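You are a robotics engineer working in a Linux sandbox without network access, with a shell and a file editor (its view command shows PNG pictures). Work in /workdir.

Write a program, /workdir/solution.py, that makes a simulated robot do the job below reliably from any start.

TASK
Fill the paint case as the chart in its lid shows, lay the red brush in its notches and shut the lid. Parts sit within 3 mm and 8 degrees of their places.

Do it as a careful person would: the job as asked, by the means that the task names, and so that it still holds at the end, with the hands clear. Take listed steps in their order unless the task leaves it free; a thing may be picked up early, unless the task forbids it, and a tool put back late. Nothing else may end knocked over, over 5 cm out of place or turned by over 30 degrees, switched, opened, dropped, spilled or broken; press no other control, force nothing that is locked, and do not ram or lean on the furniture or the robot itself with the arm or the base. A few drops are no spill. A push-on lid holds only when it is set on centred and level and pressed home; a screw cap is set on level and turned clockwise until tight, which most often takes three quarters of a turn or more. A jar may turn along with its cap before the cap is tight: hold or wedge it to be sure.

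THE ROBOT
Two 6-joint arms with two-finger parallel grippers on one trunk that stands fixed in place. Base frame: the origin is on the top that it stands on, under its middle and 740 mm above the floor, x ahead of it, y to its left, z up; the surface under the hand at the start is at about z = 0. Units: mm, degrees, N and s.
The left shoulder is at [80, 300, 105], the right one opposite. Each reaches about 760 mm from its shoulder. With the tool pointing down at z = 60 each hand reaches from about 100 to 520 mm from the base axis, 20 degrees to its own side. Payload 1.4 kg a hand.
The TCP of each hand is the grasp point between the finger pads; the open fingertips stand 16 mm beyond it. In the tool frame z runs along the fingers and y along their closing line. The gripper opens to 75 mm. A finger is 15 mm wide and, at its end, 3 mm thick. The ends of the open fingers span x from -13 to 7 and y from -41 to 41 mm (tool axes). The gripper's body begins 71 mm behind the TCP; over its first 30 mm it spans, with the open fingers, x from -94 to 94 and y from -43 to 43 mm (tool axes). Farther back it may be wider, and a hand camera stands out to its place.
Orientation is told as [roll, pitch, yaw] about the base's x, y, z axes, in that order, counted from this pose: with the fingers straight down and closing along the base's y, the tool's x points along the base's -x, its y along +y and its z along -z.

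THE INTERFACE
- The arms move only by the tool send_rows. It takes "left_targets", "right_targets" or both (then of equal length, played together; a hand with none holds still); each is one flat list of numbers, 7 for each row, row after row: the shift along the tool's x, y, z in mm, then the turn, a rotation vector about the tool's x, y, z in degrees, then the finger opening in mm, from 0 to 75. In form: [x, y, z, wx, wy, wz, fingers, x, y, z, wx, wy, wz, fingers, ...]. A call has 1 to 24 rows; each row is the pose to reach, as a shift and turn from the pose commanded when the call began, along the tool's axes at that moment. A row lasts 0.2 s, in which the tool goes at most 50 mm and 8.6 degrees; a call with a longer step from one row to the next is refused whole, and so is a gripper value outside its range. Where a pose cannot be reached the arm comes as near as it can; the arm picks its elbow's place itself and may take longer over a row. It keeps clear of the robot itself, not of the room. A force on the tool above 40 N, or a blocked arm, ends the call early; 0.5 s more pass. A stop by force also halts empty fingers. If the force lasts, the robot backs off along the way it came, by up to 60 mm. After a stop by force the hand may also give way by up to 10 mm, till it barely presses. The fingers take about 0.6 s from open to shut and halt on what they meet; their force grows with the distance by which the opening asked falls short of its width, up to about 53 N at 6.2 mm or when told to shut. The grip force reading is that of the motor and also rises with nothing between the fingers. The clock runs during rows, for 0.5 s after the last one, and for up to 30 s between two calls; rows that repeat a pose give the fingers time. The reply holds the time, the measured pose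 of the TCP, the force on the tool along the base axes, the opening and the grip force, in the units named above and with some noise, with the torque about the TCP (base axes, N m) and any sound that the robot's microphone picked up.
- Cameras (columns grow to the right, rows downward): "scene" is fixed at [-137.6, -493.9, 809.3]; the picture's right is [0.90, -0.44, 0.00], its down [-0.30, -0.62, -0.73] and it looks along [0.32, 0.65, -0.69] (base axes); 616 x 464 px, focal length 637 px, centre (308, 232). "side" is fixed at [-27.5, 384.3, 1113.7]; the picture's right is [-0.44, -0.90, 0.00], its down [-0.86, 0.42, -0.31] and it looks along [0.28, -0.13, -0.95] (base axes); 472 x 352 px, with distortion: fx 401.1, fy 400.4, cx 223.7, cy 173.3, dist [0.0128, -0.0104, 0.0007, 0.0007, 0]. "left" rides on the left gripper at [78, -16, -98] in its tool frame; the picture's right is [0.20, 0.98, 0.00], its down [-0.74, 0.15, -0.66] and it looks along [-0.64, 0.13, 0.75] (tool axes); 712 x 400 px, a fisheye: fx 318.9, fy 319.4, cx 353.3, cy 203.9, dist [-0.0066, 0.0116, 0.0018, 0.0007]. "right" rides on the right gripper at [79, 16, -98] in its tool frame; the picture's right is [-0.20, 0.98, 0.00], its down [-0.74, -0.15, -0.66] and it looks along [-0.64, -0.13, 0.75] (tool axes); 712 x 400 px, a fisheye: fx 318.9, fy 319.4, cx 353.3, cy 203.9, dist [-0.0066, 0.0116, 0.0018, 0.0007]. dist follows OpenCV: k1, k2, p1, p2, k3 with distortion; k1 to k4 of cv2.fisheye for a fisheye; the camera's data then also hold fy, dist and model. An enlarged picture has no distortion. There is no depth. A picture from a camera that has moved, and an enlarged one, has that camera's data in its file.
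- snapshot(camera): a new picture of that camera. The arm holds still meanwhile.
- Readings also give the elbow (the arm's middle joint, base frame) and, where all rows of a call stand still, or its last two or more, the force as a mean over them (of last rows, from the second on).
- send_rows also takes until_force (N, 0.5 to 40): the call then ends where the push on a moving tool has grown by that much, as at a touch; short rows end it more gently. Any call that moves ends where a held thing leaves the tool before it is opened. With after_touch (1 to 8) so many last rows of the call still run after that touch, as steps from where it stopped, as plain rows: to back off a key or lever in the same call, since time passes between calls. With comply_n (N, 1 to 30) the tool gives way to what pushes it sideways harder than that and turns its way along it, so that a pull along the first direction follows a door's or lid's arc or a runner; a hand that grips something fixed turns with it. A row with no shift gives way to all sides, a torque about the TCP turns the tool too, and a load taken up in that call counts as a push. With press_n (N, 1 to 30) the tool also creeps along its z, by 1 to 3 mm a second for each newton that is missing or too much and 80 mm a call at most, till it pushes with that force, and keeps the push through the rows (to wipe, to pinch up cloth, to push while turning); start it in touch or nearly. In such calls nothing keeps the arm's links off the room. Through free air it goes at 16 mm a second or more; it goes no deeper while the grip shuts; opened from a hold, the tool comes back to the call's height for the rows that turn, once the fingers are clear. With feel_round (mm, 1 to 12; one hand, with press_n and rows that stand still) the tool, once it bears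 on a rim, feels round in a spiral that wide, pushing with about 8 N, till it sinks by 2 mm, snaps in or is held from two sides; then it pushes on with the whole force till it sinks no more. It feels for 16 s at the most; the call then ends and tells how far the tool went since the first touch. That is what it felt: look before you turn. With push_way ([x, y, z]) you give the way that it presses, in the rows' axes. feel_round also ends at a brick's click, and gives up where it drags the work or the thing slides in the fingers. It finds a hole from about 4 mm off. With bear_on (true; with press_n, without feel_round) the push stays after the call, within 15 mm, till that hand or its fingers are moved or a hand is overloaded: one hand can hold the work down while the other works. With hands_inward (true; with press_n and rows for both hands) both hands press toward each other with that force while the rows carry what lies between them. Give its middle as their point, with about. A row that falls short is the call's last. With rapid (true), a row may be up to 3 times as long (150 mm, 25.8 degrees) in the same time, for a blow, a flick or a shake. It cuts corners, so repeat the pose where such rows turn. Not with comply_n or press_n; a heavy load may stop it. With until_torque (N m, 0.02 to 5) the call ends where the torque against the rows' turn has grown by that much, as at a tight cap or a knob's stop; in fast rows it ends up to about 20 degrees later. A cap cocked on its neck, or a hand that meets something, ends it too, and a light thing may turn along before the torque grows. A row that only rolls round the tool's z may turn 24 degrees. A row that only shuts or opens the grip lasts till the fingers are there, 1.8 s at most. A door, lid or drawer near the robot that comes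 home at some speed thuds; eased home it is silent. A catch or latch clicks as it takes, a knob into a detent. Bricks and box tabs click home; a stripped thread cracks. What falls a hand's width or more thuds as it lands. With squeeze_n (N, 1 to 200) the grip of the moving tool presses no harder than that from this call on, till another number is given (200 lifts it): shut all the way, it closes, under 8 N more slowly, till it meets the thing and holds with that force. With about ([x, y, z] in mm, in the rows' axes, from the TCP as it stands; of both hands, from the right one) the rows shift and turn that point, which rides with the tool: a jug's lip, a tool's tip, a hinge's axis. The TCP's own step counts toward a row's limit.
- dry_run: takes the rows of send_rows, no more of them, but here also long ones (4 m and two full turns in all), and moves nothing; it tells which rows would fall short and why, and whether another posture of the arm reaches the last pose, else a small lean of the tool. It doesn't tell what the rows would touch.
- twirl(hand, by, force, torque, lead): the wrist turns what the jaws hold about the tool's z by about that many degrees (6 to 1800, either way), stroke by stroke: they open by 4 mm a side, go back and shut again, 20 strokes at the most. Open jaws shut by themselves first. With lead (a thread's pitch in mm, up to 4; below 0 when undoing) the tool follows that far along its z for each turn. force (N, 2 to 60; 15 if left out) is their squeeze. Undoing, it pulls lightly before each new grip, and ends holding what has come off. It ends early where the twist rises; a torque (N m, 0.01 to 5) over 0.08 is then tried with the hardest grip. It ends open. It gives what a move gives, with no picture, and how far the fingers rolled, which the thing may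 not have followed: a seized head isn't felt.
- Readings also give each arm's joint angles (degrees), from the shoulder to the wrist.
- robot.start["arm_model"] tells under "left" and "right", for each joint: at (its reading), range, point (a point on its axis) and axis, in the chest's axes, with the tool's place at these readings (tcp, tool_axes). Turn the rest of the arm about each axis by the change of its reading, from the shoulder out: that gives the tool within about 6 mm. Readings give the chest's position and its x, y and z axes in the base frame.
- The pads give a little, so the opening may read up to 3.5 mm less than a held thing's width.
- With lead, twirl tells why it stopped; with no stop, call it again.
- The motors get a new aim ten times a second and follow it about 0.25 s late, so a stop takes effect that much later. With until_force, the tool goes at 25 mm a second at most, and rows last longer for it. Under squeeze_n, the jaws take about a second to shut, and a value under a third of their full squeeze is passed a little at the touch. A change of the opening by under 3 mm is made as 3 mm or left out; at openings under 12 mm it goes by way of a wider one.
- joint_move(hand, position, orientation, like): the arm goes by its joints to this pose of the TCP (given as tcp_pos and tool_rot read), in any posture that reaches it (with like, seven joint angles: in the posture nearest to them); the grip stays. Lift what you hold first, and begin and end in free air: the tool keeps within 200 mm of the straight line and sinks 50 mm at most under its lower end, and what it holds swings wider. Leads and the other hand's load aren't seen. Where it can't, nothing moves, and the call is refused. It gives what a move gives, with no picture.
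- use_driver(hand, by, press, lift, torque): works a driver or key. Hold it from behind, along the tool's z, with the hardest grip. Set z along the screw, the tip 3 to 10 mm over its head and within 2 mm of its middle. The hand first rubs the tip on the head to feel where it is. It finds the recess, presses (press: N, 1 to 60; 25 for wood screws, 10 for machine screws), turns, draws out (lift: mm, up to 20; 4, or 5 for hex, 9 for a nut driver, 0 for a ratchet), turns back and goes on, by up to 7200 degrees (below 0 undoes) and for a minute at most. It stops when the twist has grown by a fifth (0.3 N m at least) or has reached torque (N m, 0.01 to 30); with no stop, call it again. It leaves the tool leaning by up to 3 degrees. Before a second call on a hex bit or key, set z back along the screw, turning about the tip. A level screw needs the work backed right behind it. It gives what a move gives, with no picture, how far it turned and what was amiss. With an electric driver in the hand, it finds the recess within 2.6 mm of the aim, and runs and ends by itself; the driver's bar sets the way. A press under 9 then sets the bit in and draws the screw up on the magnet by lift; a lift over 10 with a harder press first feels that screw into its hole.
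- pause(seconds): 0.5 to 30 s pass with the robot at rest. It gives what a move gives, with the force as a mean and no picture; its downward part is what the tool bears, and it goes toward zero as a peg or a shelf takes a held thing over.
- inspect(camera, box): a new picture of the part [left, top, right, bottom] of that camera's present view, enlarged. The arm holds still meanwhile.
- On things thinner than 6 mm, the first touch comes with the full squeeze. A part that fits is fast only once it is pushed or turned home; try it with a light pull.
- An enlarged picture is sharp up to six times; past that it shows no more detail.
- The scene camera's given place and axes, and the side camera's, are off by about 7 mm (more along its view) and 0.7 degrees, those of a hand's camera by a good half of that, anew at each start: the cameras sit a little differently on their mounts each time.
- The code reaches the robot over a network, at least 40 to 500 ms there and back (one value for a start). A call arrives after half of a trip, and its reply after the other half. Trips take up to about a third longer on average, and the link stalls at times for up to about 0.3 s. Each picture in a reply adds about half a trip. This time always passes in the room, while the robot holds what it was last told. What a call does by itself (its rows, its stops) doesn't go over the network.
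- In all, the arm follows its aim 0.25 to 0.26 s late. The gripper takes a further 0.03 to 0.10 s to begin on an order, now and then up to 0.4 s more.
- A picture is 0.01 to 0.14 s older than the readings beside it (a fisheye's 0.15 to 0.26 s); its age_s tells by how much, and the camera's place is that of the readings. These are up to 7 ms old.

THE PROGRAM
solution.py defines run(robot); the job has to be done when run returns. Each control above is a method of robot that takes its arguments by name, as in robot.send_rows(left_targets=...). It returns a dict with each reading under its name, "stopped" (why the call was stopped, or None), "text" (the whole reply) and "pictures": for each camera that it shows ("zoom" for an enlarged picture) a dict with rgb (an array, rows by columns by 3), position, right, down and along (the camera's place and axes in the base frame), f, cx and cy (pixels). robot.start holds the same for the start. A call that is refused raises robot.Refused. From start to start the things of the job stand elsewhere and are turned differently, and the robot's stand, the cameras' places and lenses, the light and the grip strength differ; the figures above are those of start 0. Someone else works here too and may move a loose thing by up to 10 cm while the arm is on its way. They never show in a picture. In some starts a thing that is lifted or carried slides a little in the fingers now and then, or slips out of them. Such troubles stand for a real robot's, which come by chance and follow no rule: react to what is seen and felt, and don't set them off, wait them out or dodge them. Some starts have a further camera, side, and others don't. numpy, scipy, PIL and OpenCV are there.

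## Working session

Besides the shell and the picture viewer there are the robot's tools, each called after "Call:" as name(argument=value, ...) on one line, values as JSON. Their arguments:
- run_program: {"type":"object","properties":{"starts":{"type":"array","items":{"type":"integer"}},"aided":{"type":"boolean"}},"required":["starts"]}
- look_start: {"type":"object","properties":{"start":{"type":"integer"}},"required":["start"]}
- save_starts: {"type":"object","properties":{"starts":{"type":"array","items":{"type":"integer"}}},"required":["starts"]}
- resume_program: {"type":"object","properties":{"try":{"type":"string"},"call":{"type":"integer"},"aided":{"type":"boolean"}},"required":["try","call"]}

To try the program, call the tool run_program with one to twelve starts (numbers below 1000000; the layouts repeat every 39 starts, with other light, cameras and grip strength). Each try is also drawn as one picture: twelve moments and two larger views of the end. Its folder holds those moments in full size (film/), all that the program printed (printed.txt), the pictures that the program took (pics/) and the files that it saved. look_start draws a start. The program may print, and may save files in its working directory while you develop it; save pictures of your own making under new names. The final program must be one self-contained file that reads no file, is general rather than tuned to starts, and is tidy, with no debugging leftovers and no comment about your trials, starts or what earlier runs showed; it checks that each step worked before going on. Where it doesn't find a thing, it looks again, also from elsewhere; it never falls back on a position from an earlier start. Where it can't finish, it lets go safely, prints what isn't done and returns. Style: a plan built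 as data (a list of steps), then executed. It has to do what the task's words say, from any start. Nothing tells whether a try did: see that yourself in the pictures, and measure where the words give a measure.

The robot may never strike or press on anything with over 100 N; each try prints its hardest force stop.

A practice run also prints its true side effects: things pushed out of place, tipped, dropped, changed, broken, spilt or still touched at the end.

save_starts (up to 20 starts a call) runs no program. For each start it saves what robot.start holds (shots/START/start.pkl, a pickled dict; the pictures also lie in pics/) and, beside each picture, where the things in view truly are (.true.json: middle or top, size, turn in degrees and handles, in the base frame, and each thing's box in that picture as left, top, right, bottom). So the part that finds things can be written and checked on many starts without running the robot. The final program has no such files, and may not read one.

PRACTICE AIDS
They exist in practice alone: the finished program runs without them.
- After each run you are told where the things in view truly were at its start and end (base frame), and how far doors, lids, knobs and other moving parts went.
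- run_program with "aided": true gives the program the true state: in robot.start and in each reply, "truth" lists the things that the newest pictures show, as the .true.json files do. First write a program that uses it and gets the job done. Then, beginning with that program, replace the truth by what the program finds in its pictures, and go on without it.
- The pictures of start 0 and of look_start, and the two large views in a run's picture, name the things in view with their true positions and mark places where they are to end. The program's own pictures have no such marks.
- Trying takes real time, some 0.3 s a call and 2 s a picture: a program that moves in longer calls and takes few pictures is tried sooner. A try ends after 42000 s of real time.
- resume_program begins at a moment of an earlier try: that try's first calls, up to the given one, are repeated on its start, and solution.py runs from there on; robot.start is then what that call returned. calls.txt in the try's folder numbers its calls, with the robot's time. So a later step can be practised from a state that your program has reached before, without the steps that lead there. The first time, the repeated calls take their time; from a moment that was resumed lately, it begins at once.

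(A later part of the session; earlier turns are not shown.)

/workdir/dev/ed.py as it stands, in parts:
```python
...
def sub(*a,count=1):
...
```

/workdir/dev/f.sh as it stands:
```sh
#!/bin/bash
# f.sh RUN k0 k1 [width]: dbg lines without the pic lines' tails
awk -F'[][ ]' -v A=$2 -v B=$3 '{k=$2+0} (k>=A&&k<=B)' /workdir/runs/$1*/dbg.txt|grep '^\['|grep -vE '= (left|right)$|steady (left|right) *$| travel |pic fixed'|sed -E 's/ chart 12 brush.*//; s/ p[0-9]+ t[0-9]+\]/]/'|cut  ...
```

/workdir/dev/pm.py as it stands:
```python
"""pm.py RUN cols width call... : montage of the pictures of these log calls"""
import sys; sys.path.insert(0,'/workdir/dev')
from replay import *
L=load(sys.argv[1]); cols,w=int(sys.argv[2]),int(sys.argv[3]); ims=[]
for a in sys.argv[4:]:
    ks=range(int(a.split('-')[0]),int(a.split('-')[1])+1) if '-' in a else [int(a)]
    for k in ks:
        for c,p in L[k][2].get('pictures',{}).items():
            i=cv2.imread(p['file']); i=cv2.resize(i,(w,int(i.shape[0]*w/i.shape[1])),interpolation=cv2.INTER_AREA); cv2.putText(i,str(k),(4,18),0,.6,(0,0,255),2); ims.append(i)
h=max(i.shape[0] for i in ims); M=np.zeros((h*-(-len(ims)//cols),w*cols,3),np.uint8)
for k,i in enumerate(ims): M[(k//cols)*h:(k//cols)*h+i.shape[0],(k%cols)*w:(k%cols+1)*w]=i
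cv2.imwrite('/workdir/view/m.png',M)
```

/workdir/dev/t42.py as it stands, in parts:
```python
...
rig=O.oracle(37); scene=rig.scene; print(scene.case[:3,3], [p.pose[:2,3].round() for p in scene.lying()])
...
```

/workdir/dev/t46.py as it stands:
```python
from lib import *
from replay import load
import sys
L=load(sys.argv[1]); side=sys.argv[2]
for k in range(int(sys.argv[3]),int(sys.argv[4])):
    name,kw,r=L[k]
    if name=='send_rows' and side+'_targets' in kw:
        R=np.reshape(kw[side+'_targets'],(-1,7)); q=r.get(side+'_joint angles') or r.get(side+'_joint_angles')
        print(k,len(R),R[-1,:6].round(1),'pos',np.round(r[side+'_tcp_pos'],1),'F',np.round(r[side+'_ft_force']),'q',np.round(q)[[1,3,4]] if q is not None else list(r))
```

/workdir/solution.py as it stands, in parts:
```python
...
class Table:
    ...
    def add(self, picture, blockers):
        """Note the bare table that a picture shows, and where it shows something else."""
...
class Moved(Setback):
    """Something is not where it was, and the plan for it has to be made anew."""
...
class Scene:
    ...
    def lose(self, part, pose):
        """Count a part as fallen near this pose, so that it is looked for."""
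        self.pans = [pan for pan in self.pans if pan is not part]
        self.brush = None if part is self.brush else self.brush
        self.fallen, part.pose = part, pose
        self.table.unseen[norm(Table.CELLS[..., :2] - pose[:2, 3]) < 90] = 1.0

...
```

```bash
cd /workdir; dev/f.sh 039_start136 440 575 170 | grep -v "pic " | head -120
```

```text
[441]   gaps [1.2 1.8] h 1.1 pan [-0.3 -1.1  4.9 -6.6  8.5  0.3] held [10.4 -0.  15.3] sunk
[443]   gaps [1.2 1.6] h 0.9 pan [-0.3 -0.9  5.  -7.3  9.   0.4] held [10.4 -0.  15.3] sunk
[445]   gaps [1.2 1.5] h 0.7 pan [-0.2 -0.7  5.1 -7.8  9.4  0.4] held [10.4 -0.  15.3] sunk
[447]   gaps [-0.3 -0.2] h 10.0 pan [ 1.2  1.  14.2 -7.6  8.7  0.3] held [10.3 -0.1 15.5] 
[449]     load 0.79/77 slipped 0.79/77 [ 0.1  0.1  0.1  0.  -0.1  0.1]
[449]   gaps [1.9 4.9] h 4.2 pan [-1.2 -4.3  6.9 -4.5  5.8  0.3] held [10.4 -0.  15.3] 
[451]   gaps [4.9 7.1] h 9.3 pan [-4.2 -6.5 12.5 -5.7  6.6  0.4] held [10.3  0.1 15.4] 
[453]   gaps [2.3 0.8] h 2.3 pan [-1.5 -0.3  4.7 -3.8  5.6  0.4] held [10.2 -0.1 15.6] 
[455]   gaps [3.7 7.9] h 8.8 pan [-2.9 -7.4 12.  -5.5  6.7  0.2] held [10.2  0.1 15.6] 
[457]     load 0.76/78 slipped 0.78/78 [-0.3 -0.1  0.  -0.   0.1 -0. ]
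[457]   gaps [4.1 7.5] h 8.8 pan [-3.2 -6.9 11.9 -5.4  6.8  0.5] held [10.1  0.1 15.6] 
[459]     load 0.80/78 slipped 0.81/78 [-0.2 -0.1  0.  -0.   0.1 -0.1]
[459]   gaps [4.2 7.3] h 8.8 pan [-3.4 -6.7 12.  -5.6  6.9  0.4] held [10.2  0.1 15.5] 
[461]     load 0.79/78 slipped 0.80/78 [-0.8 -0.  -0.2 -0.   0.2 -0. ]
[461]   gaps [4.7 7. ] h 8.9 pan [-3.8 -6.4 11.9 -5.3  6.6  0.5] held [10.2  0.1 15.6] 
[463]   !! Setback the right arm fell short of its aim
[464]   !! Setback the right arm fell short of its aim
[464]  look_where_it_fell 
[464] attempt fill well 4 of the front row
[464]  seat_pan right 9
[467]     load 0.76/78 slipped 0.76/78 [ 0.2 -0.   0.4  0.5  0.2  0.3]
[467]   gaps [ 4.1 -5.9] h 24.8 pan [-3.7  6.5 24.3  1.9  0.6 -0.4] held [10.1  0.  15.2] 
[469]     load 0.79/78 slipped 0.81/78 [-0.5  0.1  0.3  0.9  0.3  0.5]
[469]   gaps [-1.8  5.9] h 2.2 pan [ 2.7 -5.5  4.7 -4.6  4.9  1. ] held [ 9.8 -0.1 15.6] 
[471]   gaps [2.3 3.4] h 4.3 pan [-1.5 -2.9  7.1 -4.9  6.   0.4] held [10.1 -0.2 15.1] 
[476]   gaps [2.  2.5] h 1.4 pan [-1.1 -1.9  4.9 -6.   7.7  0.3] held [10.1 -0.2 15.1] sunk
[478]   gaps [2.  2.4] h 1.2 pan [-1.1 -1.7  5.  -6.8  8.4  0.3] held [10.1 -0.2 15.1] sunk
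[480]   gaps [1.  0.9] h 0.8 pan [-0.1 -0.2  4.9 -7.1  8.6  0.2] held [10.1 -0.2 15.1] sunk
[482]   gaps [1.  0.9] h 0.7 pan [-0.1 -0.1  4.9 -7.5  9.   0.2] held [10.1 -0.2 15.1] sunk
[484]   gaps [0.9 0.7] h 0.4 pan [ 0.   0.1  4.9 -8.1  9.6  0.2] held [10.1 -0.2 15.1] sunk
[486]   gaps [-0.3 -2.2] h 10.5 pan [ 1.   3.  14.6 -7.   9.  -0.5] held [10.1  0.2 15.2] 
[488]   gaps [2.  4.5] h 2.9 pan [-1.2 -4.   5.6 -4.7  5.9  0.6] held [10.1 -0.2 15.1] 
[494]   gaps [1.7 0.6] h 1.6 pan [-0.8 -0.1  4.9 -5.8  7.1  0.4] held [10.1 -0.2 15.1] sunk
[496]   gaps [1.4 0.3] h 1.4 pan [-0.6  0.3  4.9 -6.2  7.6  0.4] held [10.1 -0.2 15.1] sunk
[498]   gaps [1.3 0.3] h 1.2 pan [-0.4  0.4  4.8 -6.3  8.   0.4] held [10.1 -0.2 15.1] sunk
[500]   gaps [1.2 0.2] h 1.0 pan [-0.3  0.4  4.7 -6.4  8.5  0.3] held [10.1 -0.2 15.1] sunk
[502]   gaps [1.1 0.3] h 0.7 pan [-0.3  0.4  4.5 -6.1  9.   0.2] held [10.1 -0.2 15.1] sunk
[504]   gaps [-0.5 -0.9] h 11.2 pan [ 1.2  1.6 14.8 -5.8  8.5 -0.1] held [10.  -0.1 15.2] 
[506]   gaps [2.2 3.2] h 4.0 pan [-1.3 -2.7  6.7 -4.6  5.9  0.6] held [10.2 -0.1 15. ] 
[512]   gaps [2.  2.8] h 1.6 pan [-1.1 -2.2  4.9 -5.5  7.6  0.6] held [10.2 -0.1 15. ] sunk
[514]   gaps [0.8 1.5] h 1.1 pan [ 0.1 -1.   4.6 -5.9  8.   0.6] held [10.2 -0.1 15. ] sunk
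[516]   gaps [0.4 0.8] h 0.9 pan [ 0.6 -0.3  4.6 -6.3  8.4  0.6] held [10.2 -0.1 15. ] sunk
[518]   gaps [0.4 0.7] h 0.8 pan [ 0.6 -0.1  4.6 -6.6  8.6  0.6] held [10.2 -0.1 15. ] sunk
[520]   gaps [0.4 0.5] h 0.7 pan [ 0.6  0.1  4.7 -7.   8.7  0.6] held [10.2 -0.1 15. ] sunk
[522]   gaps [ 1.7 -2.1] h 12.0 pan [-1.   2.8 15.7 -6.1  8.2 -0.1] held [10.1  0.1 15.2] 
[524]   gaps [0.9 3.2] h 4.3 pan [-0.1 -2.7  6.9 -4.3  5.9  0.7] held [10.1 -0.1 15. ] 
[526]   gaps [ 4.  10.8] h 9.1 pan [ -3.3 -10.1  12.3  -5.9   6.5   0.2] held [10.1 -0.  15. ] 
[528]   gaps [2.3 0.4] h 2.1 pan [-1.6  0.1  4.7 -4.4  5.9  0.3] held [ 9.9 -0.2 15.2] 
[530]   gaps [1.5 0.5] h 2.2 pan [-0.8  0.   4.6 -3.9  5.7  0.3] held [10.  -0.2 15.1] 
[532]   gaps [2.2 0.4] h 3.3 pan [-1.5  0.1  5.7 -4.2  5.6  0.4] held [10.1 -0.2 15. ] 
[534]   gaps [2.3 2.1] h 2.3 pan [-1.5 -1.6  4.9 -4.4  5.8  0.5] held [10.  -0.2 15.1] 
[539]   gaps [2.4 2. ] h 1.7 pan [-1.6 -1.4  4.8 -5.3  7.2  0.4] held [10.  -0.2 15.1] sunk
[541]   gaps [2.4 1.9] h 1.4 pan [-1.5 -1.3  4.9 -6.   8.   0.4] held [10.  -0.2 15.1] sunk
[543]   gaps [2.3 1.8] h 1.0 pan [-1.4 -1.1  5.  -6.8  8.8  0.3] held [10.  -0.2 15.1] sunk
[545]   gaps [0.7 0.2] h 0.5 pan [ 0.2  0.5  4.6 -7.2  9.2  0.2] held [10.  -0.2 15.1] sunk
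[547]   gaps [0.6 0.1] h 0.4 pan [ 0.3  0.6  4.6 -7.3  9.4  0.2] held [10.  -0.2 15.1] sunk
[548]   !! Awkward the pan did not go into its well
[550]  look_where_it_fell 
[550] attempt fill well 4 of the front row
[550]  set_down right
[554]   let_go right 51.0 
[558]  look_where_it_fell 
[558]  pick pan(309 72 0 y30 t0) Move(22.1 left w36 (-3 0 24 y180 t10) ->(451 101 6 y7 t0))
[565]   colour [0.44 0.45 0.48] [0.53 0.52 0.52] 4.033590889860213
[565]   close [-1.2 -0.5  0.1  0.2  1.   0.9] [-0.5  0.2 -0.4 -1.1  1.8  0.7]
[567]   down [ 0.7  0.8 -0.4 -0.1 -0.2  0.2]
[569]  seat_pan left 9
[574]   gaps [ 1.7 -0.6] h 26.3 pan [-1.4 -1.2 26.4  0.   0.4  0.5] held [-1.2  0.  23.4] 
```

```bash
cd /workdir; dev/f.sh 039_start160 565 620 170 | head -60; cat src/64_lid.py
```

```text
[566]   let_go right 16.0 
[568]   confirm_brush right
[569]    laid [ -0.8 -56.7  15.3  -0.   -0.2   0.1] [ -0.9 -56.6  15.1  -0.    0.    0.1]
[569] attempt shut the lid
[569]  ease_lid_down
[569]   take_lid Fork(right 90,-163 f-1 [-37.  15.]>[45.  0.] end -4 r45)
[571]     pic right case ('0.90', (3, 0)) pans 0 as 0
[573]    pic right case ('0.87', (2, -1)) pans 0 as 0
[576]    turn_lid Fork(right 90,-163 f-1 [-37.  15.]>[45.  0.] end -4 r45) 95.0 
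[579]    lid width 0.0
[579]    !! Setback the lid is not between the fingers
[579]   leave_lid_open Fork(right 90,-163 f-1 [-37.  15.]>[45.  0.] end -4 r45)
[579]    turn_lid Fork(right 90,-163 f-1 [-37.  15.]>[45.  0.] end -4 r45) 112.0 
[582]    pic right case ('0.90', (3, 0)) pans 0 as 0
[582]  look_where_it_fell 
[582] attempt shut the lid
[582]  ease_lid_down
[582]   take_lid Fork(left -104,-163 f1 [-37. -30.]>[45.  0.] end -4 r44)
[585]     pic left case ('0.79', (4, 0)) pans 0 as 0
[587]    pic left case ('0.70', (3, 0)) pans 0 as 0
[590]    turn_lid Fork(left -104,-163 f1 [-37. -30.]>[45.  0.] end -4 r44) 95.0 
[593]    lid width 19.7
[593]    turn_lid Fork(left -104,-163 f1 [-37. -30.]>[45.  0.] end -4 r44) -4.0
[598]     SOUND heard: thud
[600]  view
[602]   pic right case ('1.00', (4, 0)) pans 0 as 0
[602] attempt draw the hands back


# ---------------------------------------------------------------------------
# Turning the lid
# ---------------------------------------------------------------------------

OVERLAP, PLAY, LET_DOWN = 17.0, 9.0, -4.0
# Frames on the lid's rim, with y pointing inward, at which it may be taken; each with its liking.
BRINKS = [(shift(x, -LID_LENGTH, LID_INNER), 0.0) for x in (-104, -90, -50, 50, 90, 104)] + [
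    (flat(side * CASE_HALF[0], 25 - LID_LENGTH, 90 * side, LID_INNER), -10.0) for side in (-1, 1)]


def fork_frame(brink, flip, skew, slant, angle):
    """The tool frame, in the case's, and the opening that put the lid's brink between the fingers.

    The fingers are tipped out of the lid's plane by skew, and turned sideways by slant. Over the last degrees
    the lower one stays above the case's rim and slides out from under the lid; angles below 0 draw it on.
    """
    edge = lid_frame(HERE, max(angle, 0)) @ brink
    axes, thick, skew = edge @ frame(rot(0, -skew)), LID_OUTER - LID_INNER, np.radians(skew)
    lean = max(0.1, -np.tan(skew))
    play = min(PLAY, 11 / lean)
    depth = max(OVERLAP, 12 + play * lean) + thick * max(0.0, -np.sin(skew))
    outer = play + max(thick * np.cos(skew), thick / np.cos(skew) + depth * np.tan(skew))
    inner = max(min(0.0, depth * np.tan(skew)) - PLAY * ramp(angle, 80, LID_OPEN), outer - 3 - OPEN)
    opening, tip = min(OPEN, outer - inner), apply(axes, (0, depth, inner))
    if tip[2] < TRAY_Z + 4:
        tip = apply(axes, (0, (TRAY_Z + 4 - edge[2, 3]) / axes[2, 1], 0)) + 3 * min(angle, 0) * edge[:3, 1]
    r = axes[:3, :3] @ rot(2, slant) @ rot(0, -90) @ rot(2, 90 + 90 * flip)
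    return frame(r, tip + axes[:3, 2] * opening / 2) @ shift(z=-TIP_Z), opening


@dataclass
class Fork:
    """A way to turn the lid with its brink loosely between the open fingers, so that it can neither fall nor slam.

    first and last are the fingers' skew and slant with the lid open and at the angle end.
    """
    arm: Arm
    brink: np.ndarray
    flip: int
    first: np.ndarray
    last: np.ndarray
    end: float
    rating: float

    def at(self, angle):
        skew, slant = self.last + (self.first - self.last) * ramp(angle, max(self.end, 0), LID_OPEN)
        return fork_frame(self.brink, self.flip, skew, slant, angle)

    def sweep(self, case, start, end, step):
        angles = np.linspace(start, end, int(abs(end - start) / step) + 2)
        tools, openings = zip(*map(self.at, angles))
        return angles, case @ np.array(tools), np.array(openings)

    def drawn_back(self, case, angle, distance):
        skew = self.first[0] if angle == LID_OPEN else self.last[0]
        way = fork_frame(self.brink, self.flip, skew, 0, angle)[0][:3, 2]
        return case @ shift(*-distance * way) @ self.at(angle)[0]


def lid_shell(case, angle):
    """The lid as a hollow tray with its tab."""
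    lid, (x, y) = lid_frame(case, max(angle, 0)), (CASE_HALF[0], -LID_LENGTH)
    return [block(lid, low, high) for low, high in (
        ((-x, y, 13), (x, 0, LID_OUTER)), ((-x, y, LID_INNER), (x, y + 7, LID_OUTER)),
        ((-x, y, LID_INNER), (7 - x, 0, LID_OUTER)), ((x - 7, y, LID_INNER), (x, 0, LID_OUTER)),
        ((-19, y - 13, 8), (19, y, LID_OUTER + 1)))]


def rate_fork_frames(rig, arm, space, angle, tools, openings):
    """How well a hand can stand at these frames with the lid at the angle; -inf if not at all."""
    room = space.room(tools)
    gaps = np.full(len(tools), -99.0)
    gaps[room > 4] = space.gaps(shift(z=8 * (angle < 20)) @ tools[room > 4])
    for k in np.flatnonzero(gaps > 2):
        gaps[k] = min(gaps[k], 8 + Space(arm, lid_shell(rig.scene.case, angle), openings[k]).gaps(tools[k])[0])
    return np.where(gaps > 2, np.minimum(gaps, 12) + 0.4 * np.minimum(room, 14), -np.inf)


def ways_to_fork(rig, end, sides=tuple(SIDE)):
    """Forks that can turn the lid from open to the angle, best first."""
    scene, found = rig.scene, []
    slants = range(-60, 61, 15)
    starts = grid((-47, -37, -24, -12, 0), slants)
    ends = grid([skew for skew in (-25, -12, 0, 15, 30, 37, 45, 55) if 30 <= skew + max(end, 0) <= 75], slants)
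    for side in sides:
        arm, mate = rig.arms[side], rig.arms[other(side)]
        space = Space(arm, scene.low_blocks() + [scene.table], OPEN, None, mate.balls(rig.berth(mate)))

        def best(brink, flip, options, angle):
            tools, openings = zip(*(fork_frame(brink, flip, *option, angle) for option in options))
            tools = scene.case @ np.array(tools)
            ratings = rate_fork_frames(rig, arm, space, angle, tools, openings) - 2 * space.dislike(tools)
            return best_first(ratings - 0.06 * np.abs(options[:, 1]) - (options[:, 0] / 40) ** 6, options)[:2]

        for (brink, liking), flip in itertools.product(BRINKS, (-1, 1)):
            firsts = best(brink, flip, starts, LID_OPEN)
            for (a, first), (b, last) in itertools.product(firsts, best(brink, flip, ends, end) if firsts else []):
                fork = Fork(arm, brink, flip, first, last, end, a + b + liking)
                stops = [(LID_OPEN, fork.drawn_back(scene.case, LID_OPEN, 40), OPEN),
                         *list(zip(*fork.sweep(scene.case, LID_OPEN, end, 14)))[1:-1]]
                fork.rating += min(rate_fork_frames(rig, arm, space, angle, tool[None], [opening])[0]
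                                   for angle, tool, opening in stops)
                if fork.rating > -np.inf:
                    found.append(fork)
                    break
    return sorted(found, key=lambda fork: -fork.rating)


def take_lid(rig, fork):
    """Put the fingers round the open lid's edge and ease it forward."""
    arm, scene, case = fork.arm, rig.scene, rig.scene.case
    rig.park(rig.arms[other(arm.side)])
    rig.travel(arm, fork.drawn_back(case, LID_OPEN, 40), OPEN, wary=True)
    rig.glance(arm)
    if shifted(case, scene.case):
        raise Moved("the case")
    arm.follow([fork.drawn_back(scene.case, LID_OPEN, distance) for distance in (33, 16, 0)], [OPEN] * 3, 1)
    for angle in (95.0, fork.end):
        turn_lid(rig, fork, angle)
        if angle > 20 and not feels_lid(arm):
            arm.spoilt.append(scene.case @ fork.at(LID_OPEN)[0])
            if angle == fork.end:
                arm.at_lid, scene.lid = None, LID_OPEN
            raise Setback("the lid is not between the fingers")


def turn_lid(rig, fork, angle):
    arm, scene = fork.arm, rig.scene
    angles, tools, openings = fork.sweep(scene.case, scene.lid, angle, 2.0)
    reached = -1
    try:
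        arm.follow(tools, openings, 10)
    except Setback:
        reached = np.argmin(norm(tools[:, :3, 3] - arm.tool[:3, 3]))
        raise
    finally:
        arm.at_lid, scene.lid = tools[reached], max(angles[reached], 0)


def feels_lid(arm):
    """Whether the lid is between the fingers."""
    opening = arm.opening
    arm.move(opening=0, squeeze_n=4)
    width = arm.width
    arm.move(opening=opening)
    dbg('lid width', width)  #D
    return width > 8


def leave_lid_open(rig, fork):
    arm, scene = fork.arm, rig.scene
    if arm.at_lid is not None:
        try:
            turn_lid(rig, fork, LID_OPEN)
        finally:
            arm.at_lid, scene.lid = None, LID_OPEN
        arm.move([fork.drawn_back(scene.case, LID_OPEN, distance) for distance in (0, 40)], OPEN)
        rig.glance(arm)


def imagine_held_lid(rig, fork, question):
    """The answer to a question about the scene, if the lid were held by this fork."""
    fork.arm.at_lid, rig.scene.lid = rig.scene.case @ fork.at(fork.end)[0], fork.end
    try:
        return question()
    finally:
        fork.arm.at_lid, rig.scene.lid = None, LID_OPEN


def best_hold(rig, parts):
    """The fork that leaves the other hand the best grips on parts behind the lid, or None."""
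    def grips_left(fork, makeshift):
        return imagine_held_lid(rig, fork, lambda: [max(20 + best_grip(rig, part, makeshift), 0) for part in parts])

    kinds = [ways_to_fork(rig, angle, [side]) for side, angle in itertools.product(SIDE, (55.0, 30.0))]
    best, best_rating = None, -np.inf
    for makeshift, most in ((False, None), (True, 3)):
        for fork in (fork for forks in kinds for fork in forks[:most]):
            grips = grips_left(fork, makeshift)
            rating = sum(grips) + 0.03 * fork.end + 0.5 * (fork.rating - 48)
            if any(grips) and rating > best_rating:
                best, best_rating = fork, rating
        if best_rating > 20 * len(parts):
            break
    return best
```

```bash
cd /workdir; dev/f.sh 039_start136 405 441 170 | grep -v "pic " | head -40; python dev/pm.py 39_136 3 500 467 471 476 484 547 550; cp view/m.png view/m2.png; python dev/pm.py 39_160 2 712 573 582 587 602; python dev/t46.py 39_160 right 573 582 2>&1 | tail -15
```

```text
[406]   gaps [1.3 0.8] h 1.2 pan [-0.5 -0.2  5.  -6.6  8.2  0.1] held [10.5 -0.1 15.2] sunk
[408]   gaps [0.6 0.2] h 1.0 pan [ 0.3  0.6  4.9 -6.9  8.5  0.1] held [10.5 -0.1 15.2] sunk
[410]   gaps [0.6 0.1] h 0.9 pan [ 0.3  0.6  4.8 -6.9  8.6  0.1] held [10.5 -0.1 15.2] sunk
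[412]   gaps [-0.2 -0.3] h 10.8 pan [ 0.9  1.1 14.6 -6.8  8.2  0. ] held [10.4 -0.1 15.4] 
[414]   gaps [2.  4.1] h 4.7 pan [-1.2 -3.6  7.2 -4.3  5.6  0.4] held [10.4 -0.  15.3] 
[420]   gaps [1.7 1.7] h 1.7 pan [-0.9 -1.1  4.9 -5.5  7.3  0.5] held [10.4 -0.  15.3] sunk
[422]   gaps [1.4 1.1] h 1.4 pan [-0.5 -0.5  4.9 -6.   7.7  0.5] held [10.4 -0.  15.3] sunk
[424]   gaps [1.  0.7] h 1.2 pan [-0.1 -0.1  4.9 -6.5  8.2  0.5] held [10.4 -0.  15.3] sunk
[426]   gaps [0.9 0.6] h 0.9 pan [ 0.   0.   4.9 -6.9  8.7  0.5] held [10.4 -0.  15.3] sunk
[428]   gaps [0.6 0.3] h 0.7 pan [ 0.4  0.4  4.8 -7.3  9.1  0.5] held [10.4 -0.  15.3] sunk
[430]   gaps [ 0.4 -0.4] h 13.0 pan [ 0.5  1.  16.9 -7.   8.3  0.4] held [10.4 -0.1 15.4] 
[432]     load 0.74/78 slipped 0.75/77 [ 0.2  0.1  0.2 -0.  -0.1  0.1]
[432]   gaps [1.4 2.3] h 4.8 pan [-0.7 -1.7  7.6 -4.6  6.2  0.2] held [10.4 -0.  15.3] 
[437]   gaps [1.3 2. ] h 1.6 pan [-0.4 -1.4  4.8 -5.5  7.4  0.4] held [10.4 -0.  15.3] sunk
[439]   gaps [1.3 1.9] h 1.3 pan [-0.4 -1.3  4.9 -6.1  8.   0.3] held [10.4 -0.  15.3] sunk
[441]   gaps [1.2 1.8] h 1.1 pan [-0.3 -1.1  4.9 -6.6  8.5  0.3] held [10.4 -0.  15.3] sunk
574 3 [ 2.2 -2.2  7.6 -0.   0.2  0.1] pos [ 498.4 -139.2  183.1] F [-7. -3. -4.] q [34. 48. 78.]
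575 4 [ 4.2  2.5 17.   0.  -0.   0. ] pos [ 500.9 -138.   163.1] F [6. 3. 3.] q [33. 54. 74.]
576 3 [ 4.5 -0.3 12.8  0.  -0.   0. ] pos [ 504.5 -140.5  149.6] F [3. 2. 0.] q [33. 58. 70.]
577 8 [-10.1  32.4 -27.2   4.3   2.4  -1.1] pos [ 467.1 -136.4  169.9] F [-4. -1. -2.] q [21. 72. 65.]
578 2 [0. 0. 0. 0. 0. 0.] pos [ 466.2 -136.3  170.5] F [-0. -1. -0.] q [21. 72. 64.]
579 2 [0. 0. 0. 0. 0. 0.] pos [ 466.3 -136.8  170.5] F [1. 0. 0.] q [21. 72. 64.]
580 8 [  8.3 -29.4  31.1  -4.3  -2.4   1.1] pos [ 500.1 -139.9  149.8] F [-11.  -4.  -2.] q [32. 59. 70.]
581 6 [ -9.3  -0.2 -38.1  -0.    0.   -0. ] pos [ 495.1 -137.6  187.7] F [3. 1. 2.] q [33. 48. 79.]
```

View /workdir/view/m2.png

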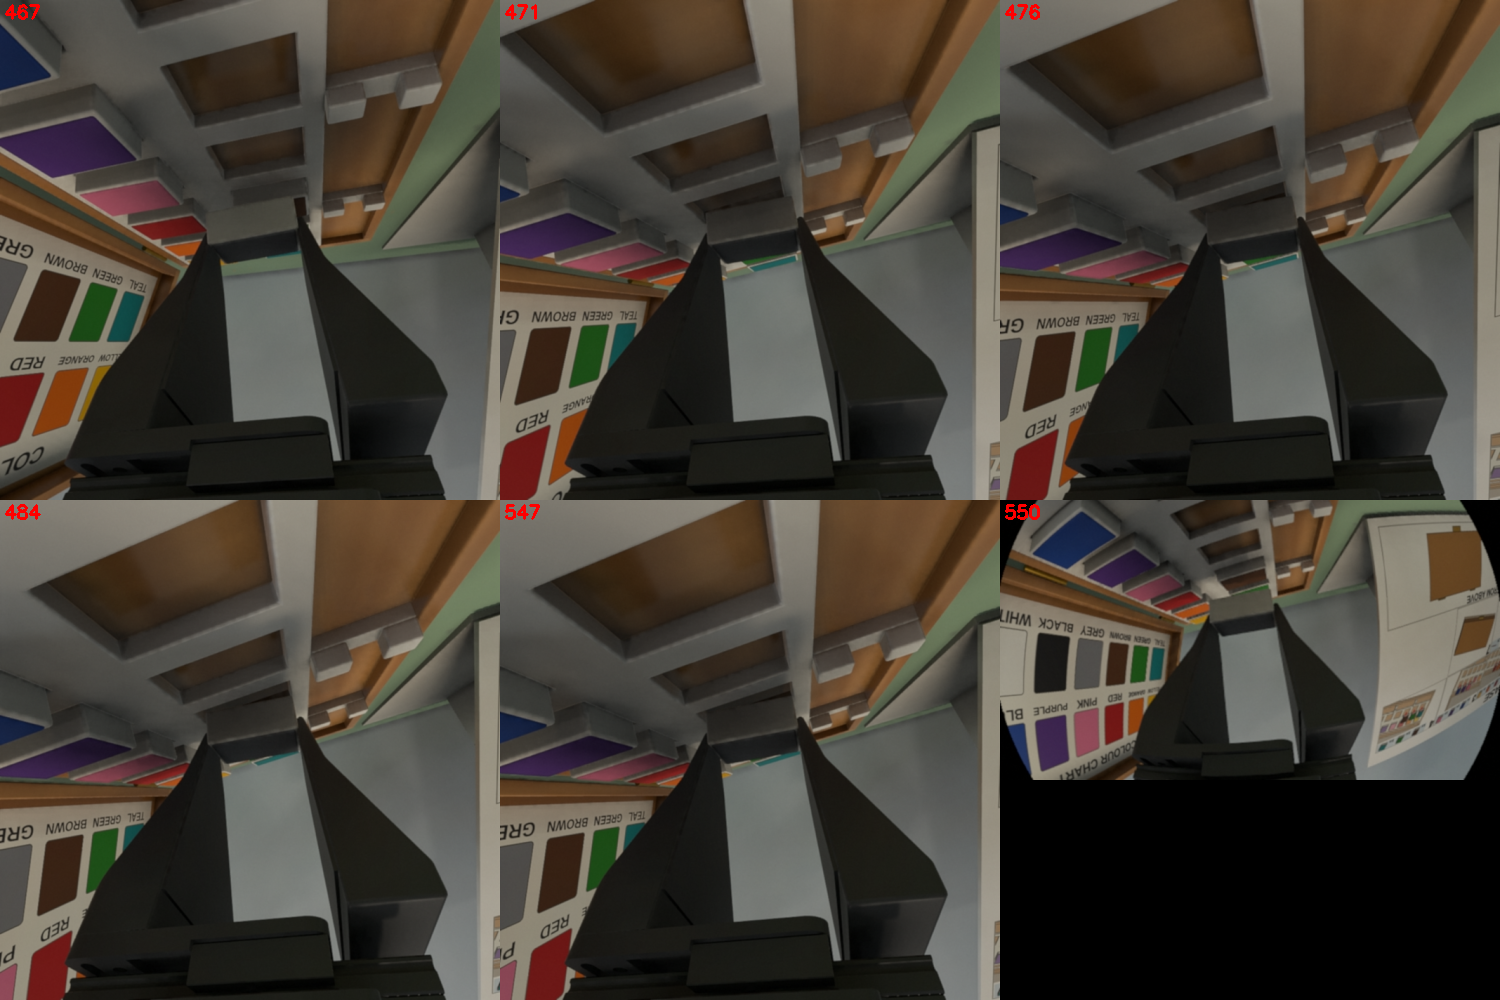

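View /workdir/view/m.png

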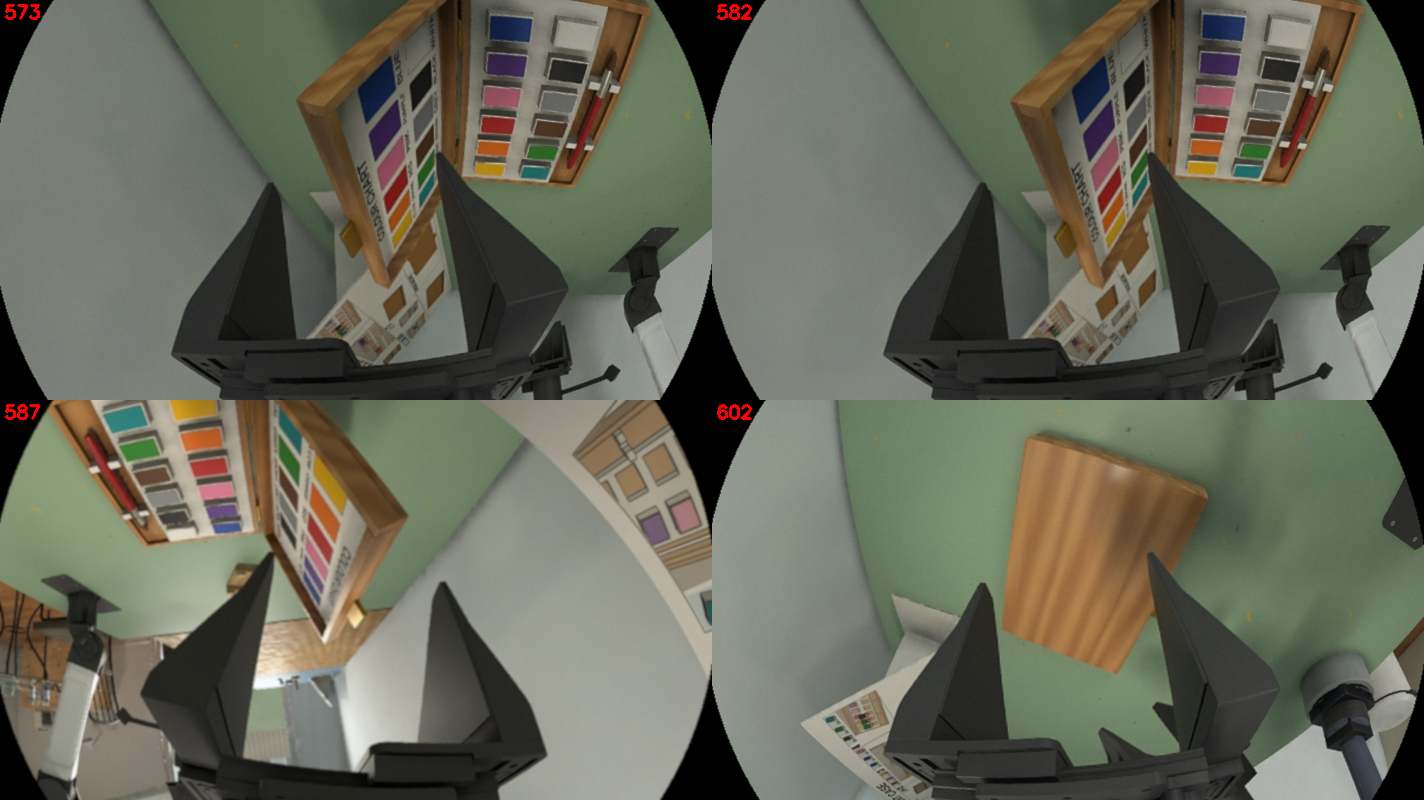

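```bash
cd /workdir; cat dev/ed.py dev/build.sh; cd dev; cat > e1.py <<'E'
from ed import sub
sub('''    if fit is None:
        rig.scene.lose(part, part.pose)
        raise Moved(f"the {part.NAME}")''','''    if fit is None:
        rig.scene.lose(part, part.pose)
        arm.spoilt.append(arm.tool)
        raise Moved(f"the {part.NAME}")''')
E
PYTHONPATH=. python e1.py; cd ..; cp solution.py /tmp/solution_039.py; dev/build.sh; awk 'length>120{print FILENAME":"FNR": "length}' solution.py | wc -l; wc solution.py; python - <<'E'
import ast,re,collections
s=open('/workdir/solution.py').read(); t=ast.parse(s)
names=collections.Counter(re.findall(r'[A-Za-z_][A-Za-z_0-9]*',s))
defs=set()
for n in ast.walk(t):
    if isinstance(n,(ast.FunctionDef,ast.ClassDef)): defs.add(n.name)
    elif isinstance(n,ast.Name) and isinstance(n.ctx,ast.Store): defs.add(n.id)
    elif isinstance(n,ast.Attribute) and isinstance(n.ctx,ast.Store): defs.add(n.attr)
    elif isinstance(n,(ast.Import,ast.ImportFrom)):
        for a in n.names: defs.add(a.asname or a.name)
    elif isinstance(n,ast.arg): defs.add(n.arg)
print([d for d in defs if names[d]<2])
# unused locals/args
for f in ast.walk(t):
    if isinstance(f,ast.FunctionDef):
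        st={n.id for n in ast.walk(f) if isinstance(n,ast.Name) and isinstance(n.ctx,ast.Store)}|{a.arg for a in f.args.args}
        ld={n.id for n in ast.walk(f) if isinstance(n,ast.Name) and isinstance(n.ctx,ast.Load)}
        u=st-ld-{'_','self','cls'}
        if u: print(f.name,u)
E
grep -n '#D' src/*.py | wc -l; awk 'length>120 && !/#D$/{print FILENAME":"FNR": "$0}' src/*.py
```

```text
"""from ed import sub; sub(old, new): replaces in whichever src file (or the given path) holds old"""
import glob
def sub(*a,count=1):
    old,new=a[-2:]
    files=[a[0]] if len(a)==3 and a[0].startswith('/') else sorted(glob.glob('/workdir/src/*.py'))
    n=sum(open(p).read().count(old) for p in files)
    assert n==count,(n,old[:80])
    for p in files:
        s=open(p).read()
        if old in s: open(p,'w').write(s.replace(old,new))
#!/bin/bash
# build.sh            -> final solution (lines ending in #D are dropped) ; build.sh dev [extra files] -> with harness
cd /workdir
if [ "$1" = dev ]; then shift; cat src/*.py "$@" dev/harness.py > solution.py; else cat src/*.py | grep -v '#D$' > solution.py; fi
python -c "import ast;ast.parse(open('/workdir/solution.py').read())"
20
  3139  18612 151339 solution.py
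['run', 'least_squares']
tray_marks {'front'}
track_pans {'arm'}
13
src/10_geometry.py:332:     return [block(rest, (-45, -20, 0), (45, 20, 5))] + [block(rest, (x - 5, -20, 0), (x + 5, 20, 20)) for x in (-40, 40)]
src/40_models.py:21:     marks(grid((35, 47, 55), (0,), (0,)), WHITE, 0.7, 0.0), marks(grid((-100, -92, -84), (0,), (0,)), NOT_WHITE, 0.3, 0.5),
src/40_models.py:98:     rows += [edge_points((s * side, front, TRAY_Z), (s * side, back, TRAY_Z), (s, 0, 0), 4, WHITE_ENDS) for s in (-1, 1)]
src/40_models.py:101:     rows += [edge_points((-side, front, z), (side, front, z), (0, -1, 0), 4 * len(heights), WHITE_ENDS) for z in heights]
src/40_models.py:147: SHUT_MARKS = np.vstack([marks(grid(np.linspace(-116, 116, 14), np.linspace(-74, 74, 9), (HINGE[2] + LID_OUTER + 1,)), WOOD),
src/47_find.py:239:     guess = seek(lambda poses: likeness(picture, poses, SHUT_MARKS)[0], guess, [moves(40, 4, 9, 3), moves(3, 1, 2, 1)])[0]
src/47_find.py:258:         return None if paint is None or len(rim) < 40 else paint / np.percentile(rim[:, 1], 70) * RIM_SHADE - PAINT_SHEEN
src/50_arm.py:168:         lead = np.where(np.abs(lead) < 0.02, 1, np.sign(lead)) * np.maximum(np.abs(lead), (0.8, 0.6, 0.6, 1.1, 1.1, 1.1))
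src/50_arm.py:194:         """An enlarged picture from the hand's camera round a point. Near the fisheye's rim only a small one is sharp."""
src/52_parts.py:29:     """tool is the tool's frame in a part's as the fingers come down, squared that after the pads have turned the part."""
src/52_parts.py:105:         return [Grip(grip_frame(heading + 15 * skew, pitch, 7.0 - abs(lean), aside * (15 - width / 4), lean * 340 / width),
src/52_parts.py:122:         return np.array([STANCES[stance]] + [shift(z=-cls.bottom(way)) @ way for way in rolled]), [-30.0] + [0.0] * len(rolled)
src/55_scene.py:217:         """The brush is taken to lie on its rest till a hand has had it. In the case it shows well only from close by."""
src/55_scene.py:232:             self.brush, self.fallen = known or Brush(pose, doubt), None if isinstance(self.fallen, Brush) else self.fallen
src/60_job.py:107:                     self.scene.table.to_edge, places) > 0) * in_sight(places, picture.pose[:3, 3], self.scene.lid_blocks())
src/62_carry.py:33:         ratings[worth] = np.where(np.minimum(down + 1.2, gap) > 1.5 * reserve, rating - space.dislike(tools[worth]), -np.inf)
src/62_carry.py:72:         hidden = ~in_sight(np.tile(part.pose[:3, 3], (len(grips), 1)), (tools @ arm.mount)[:, :3, 3], rig.scene.lid_blocks())
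src/62_carry.py:94:     """Frames, and their likings, at which to let a part that is posed so go on bare table, well away from everything."""
src/62_carry.py:330:         return min(space.gaps(tool)[0], space.room(tool), 5) + 0.8 * signs @ np.sign(apply(inv(self.place), arm_base(arm.side))[:2])
src/70_survey.py:96:                 rig.view(behind, np.ones(len(behind)), rot(2, 137 * n) @ rot(1, 8 * n) @ (0, 0, 1), near=260, square=0.9)
```

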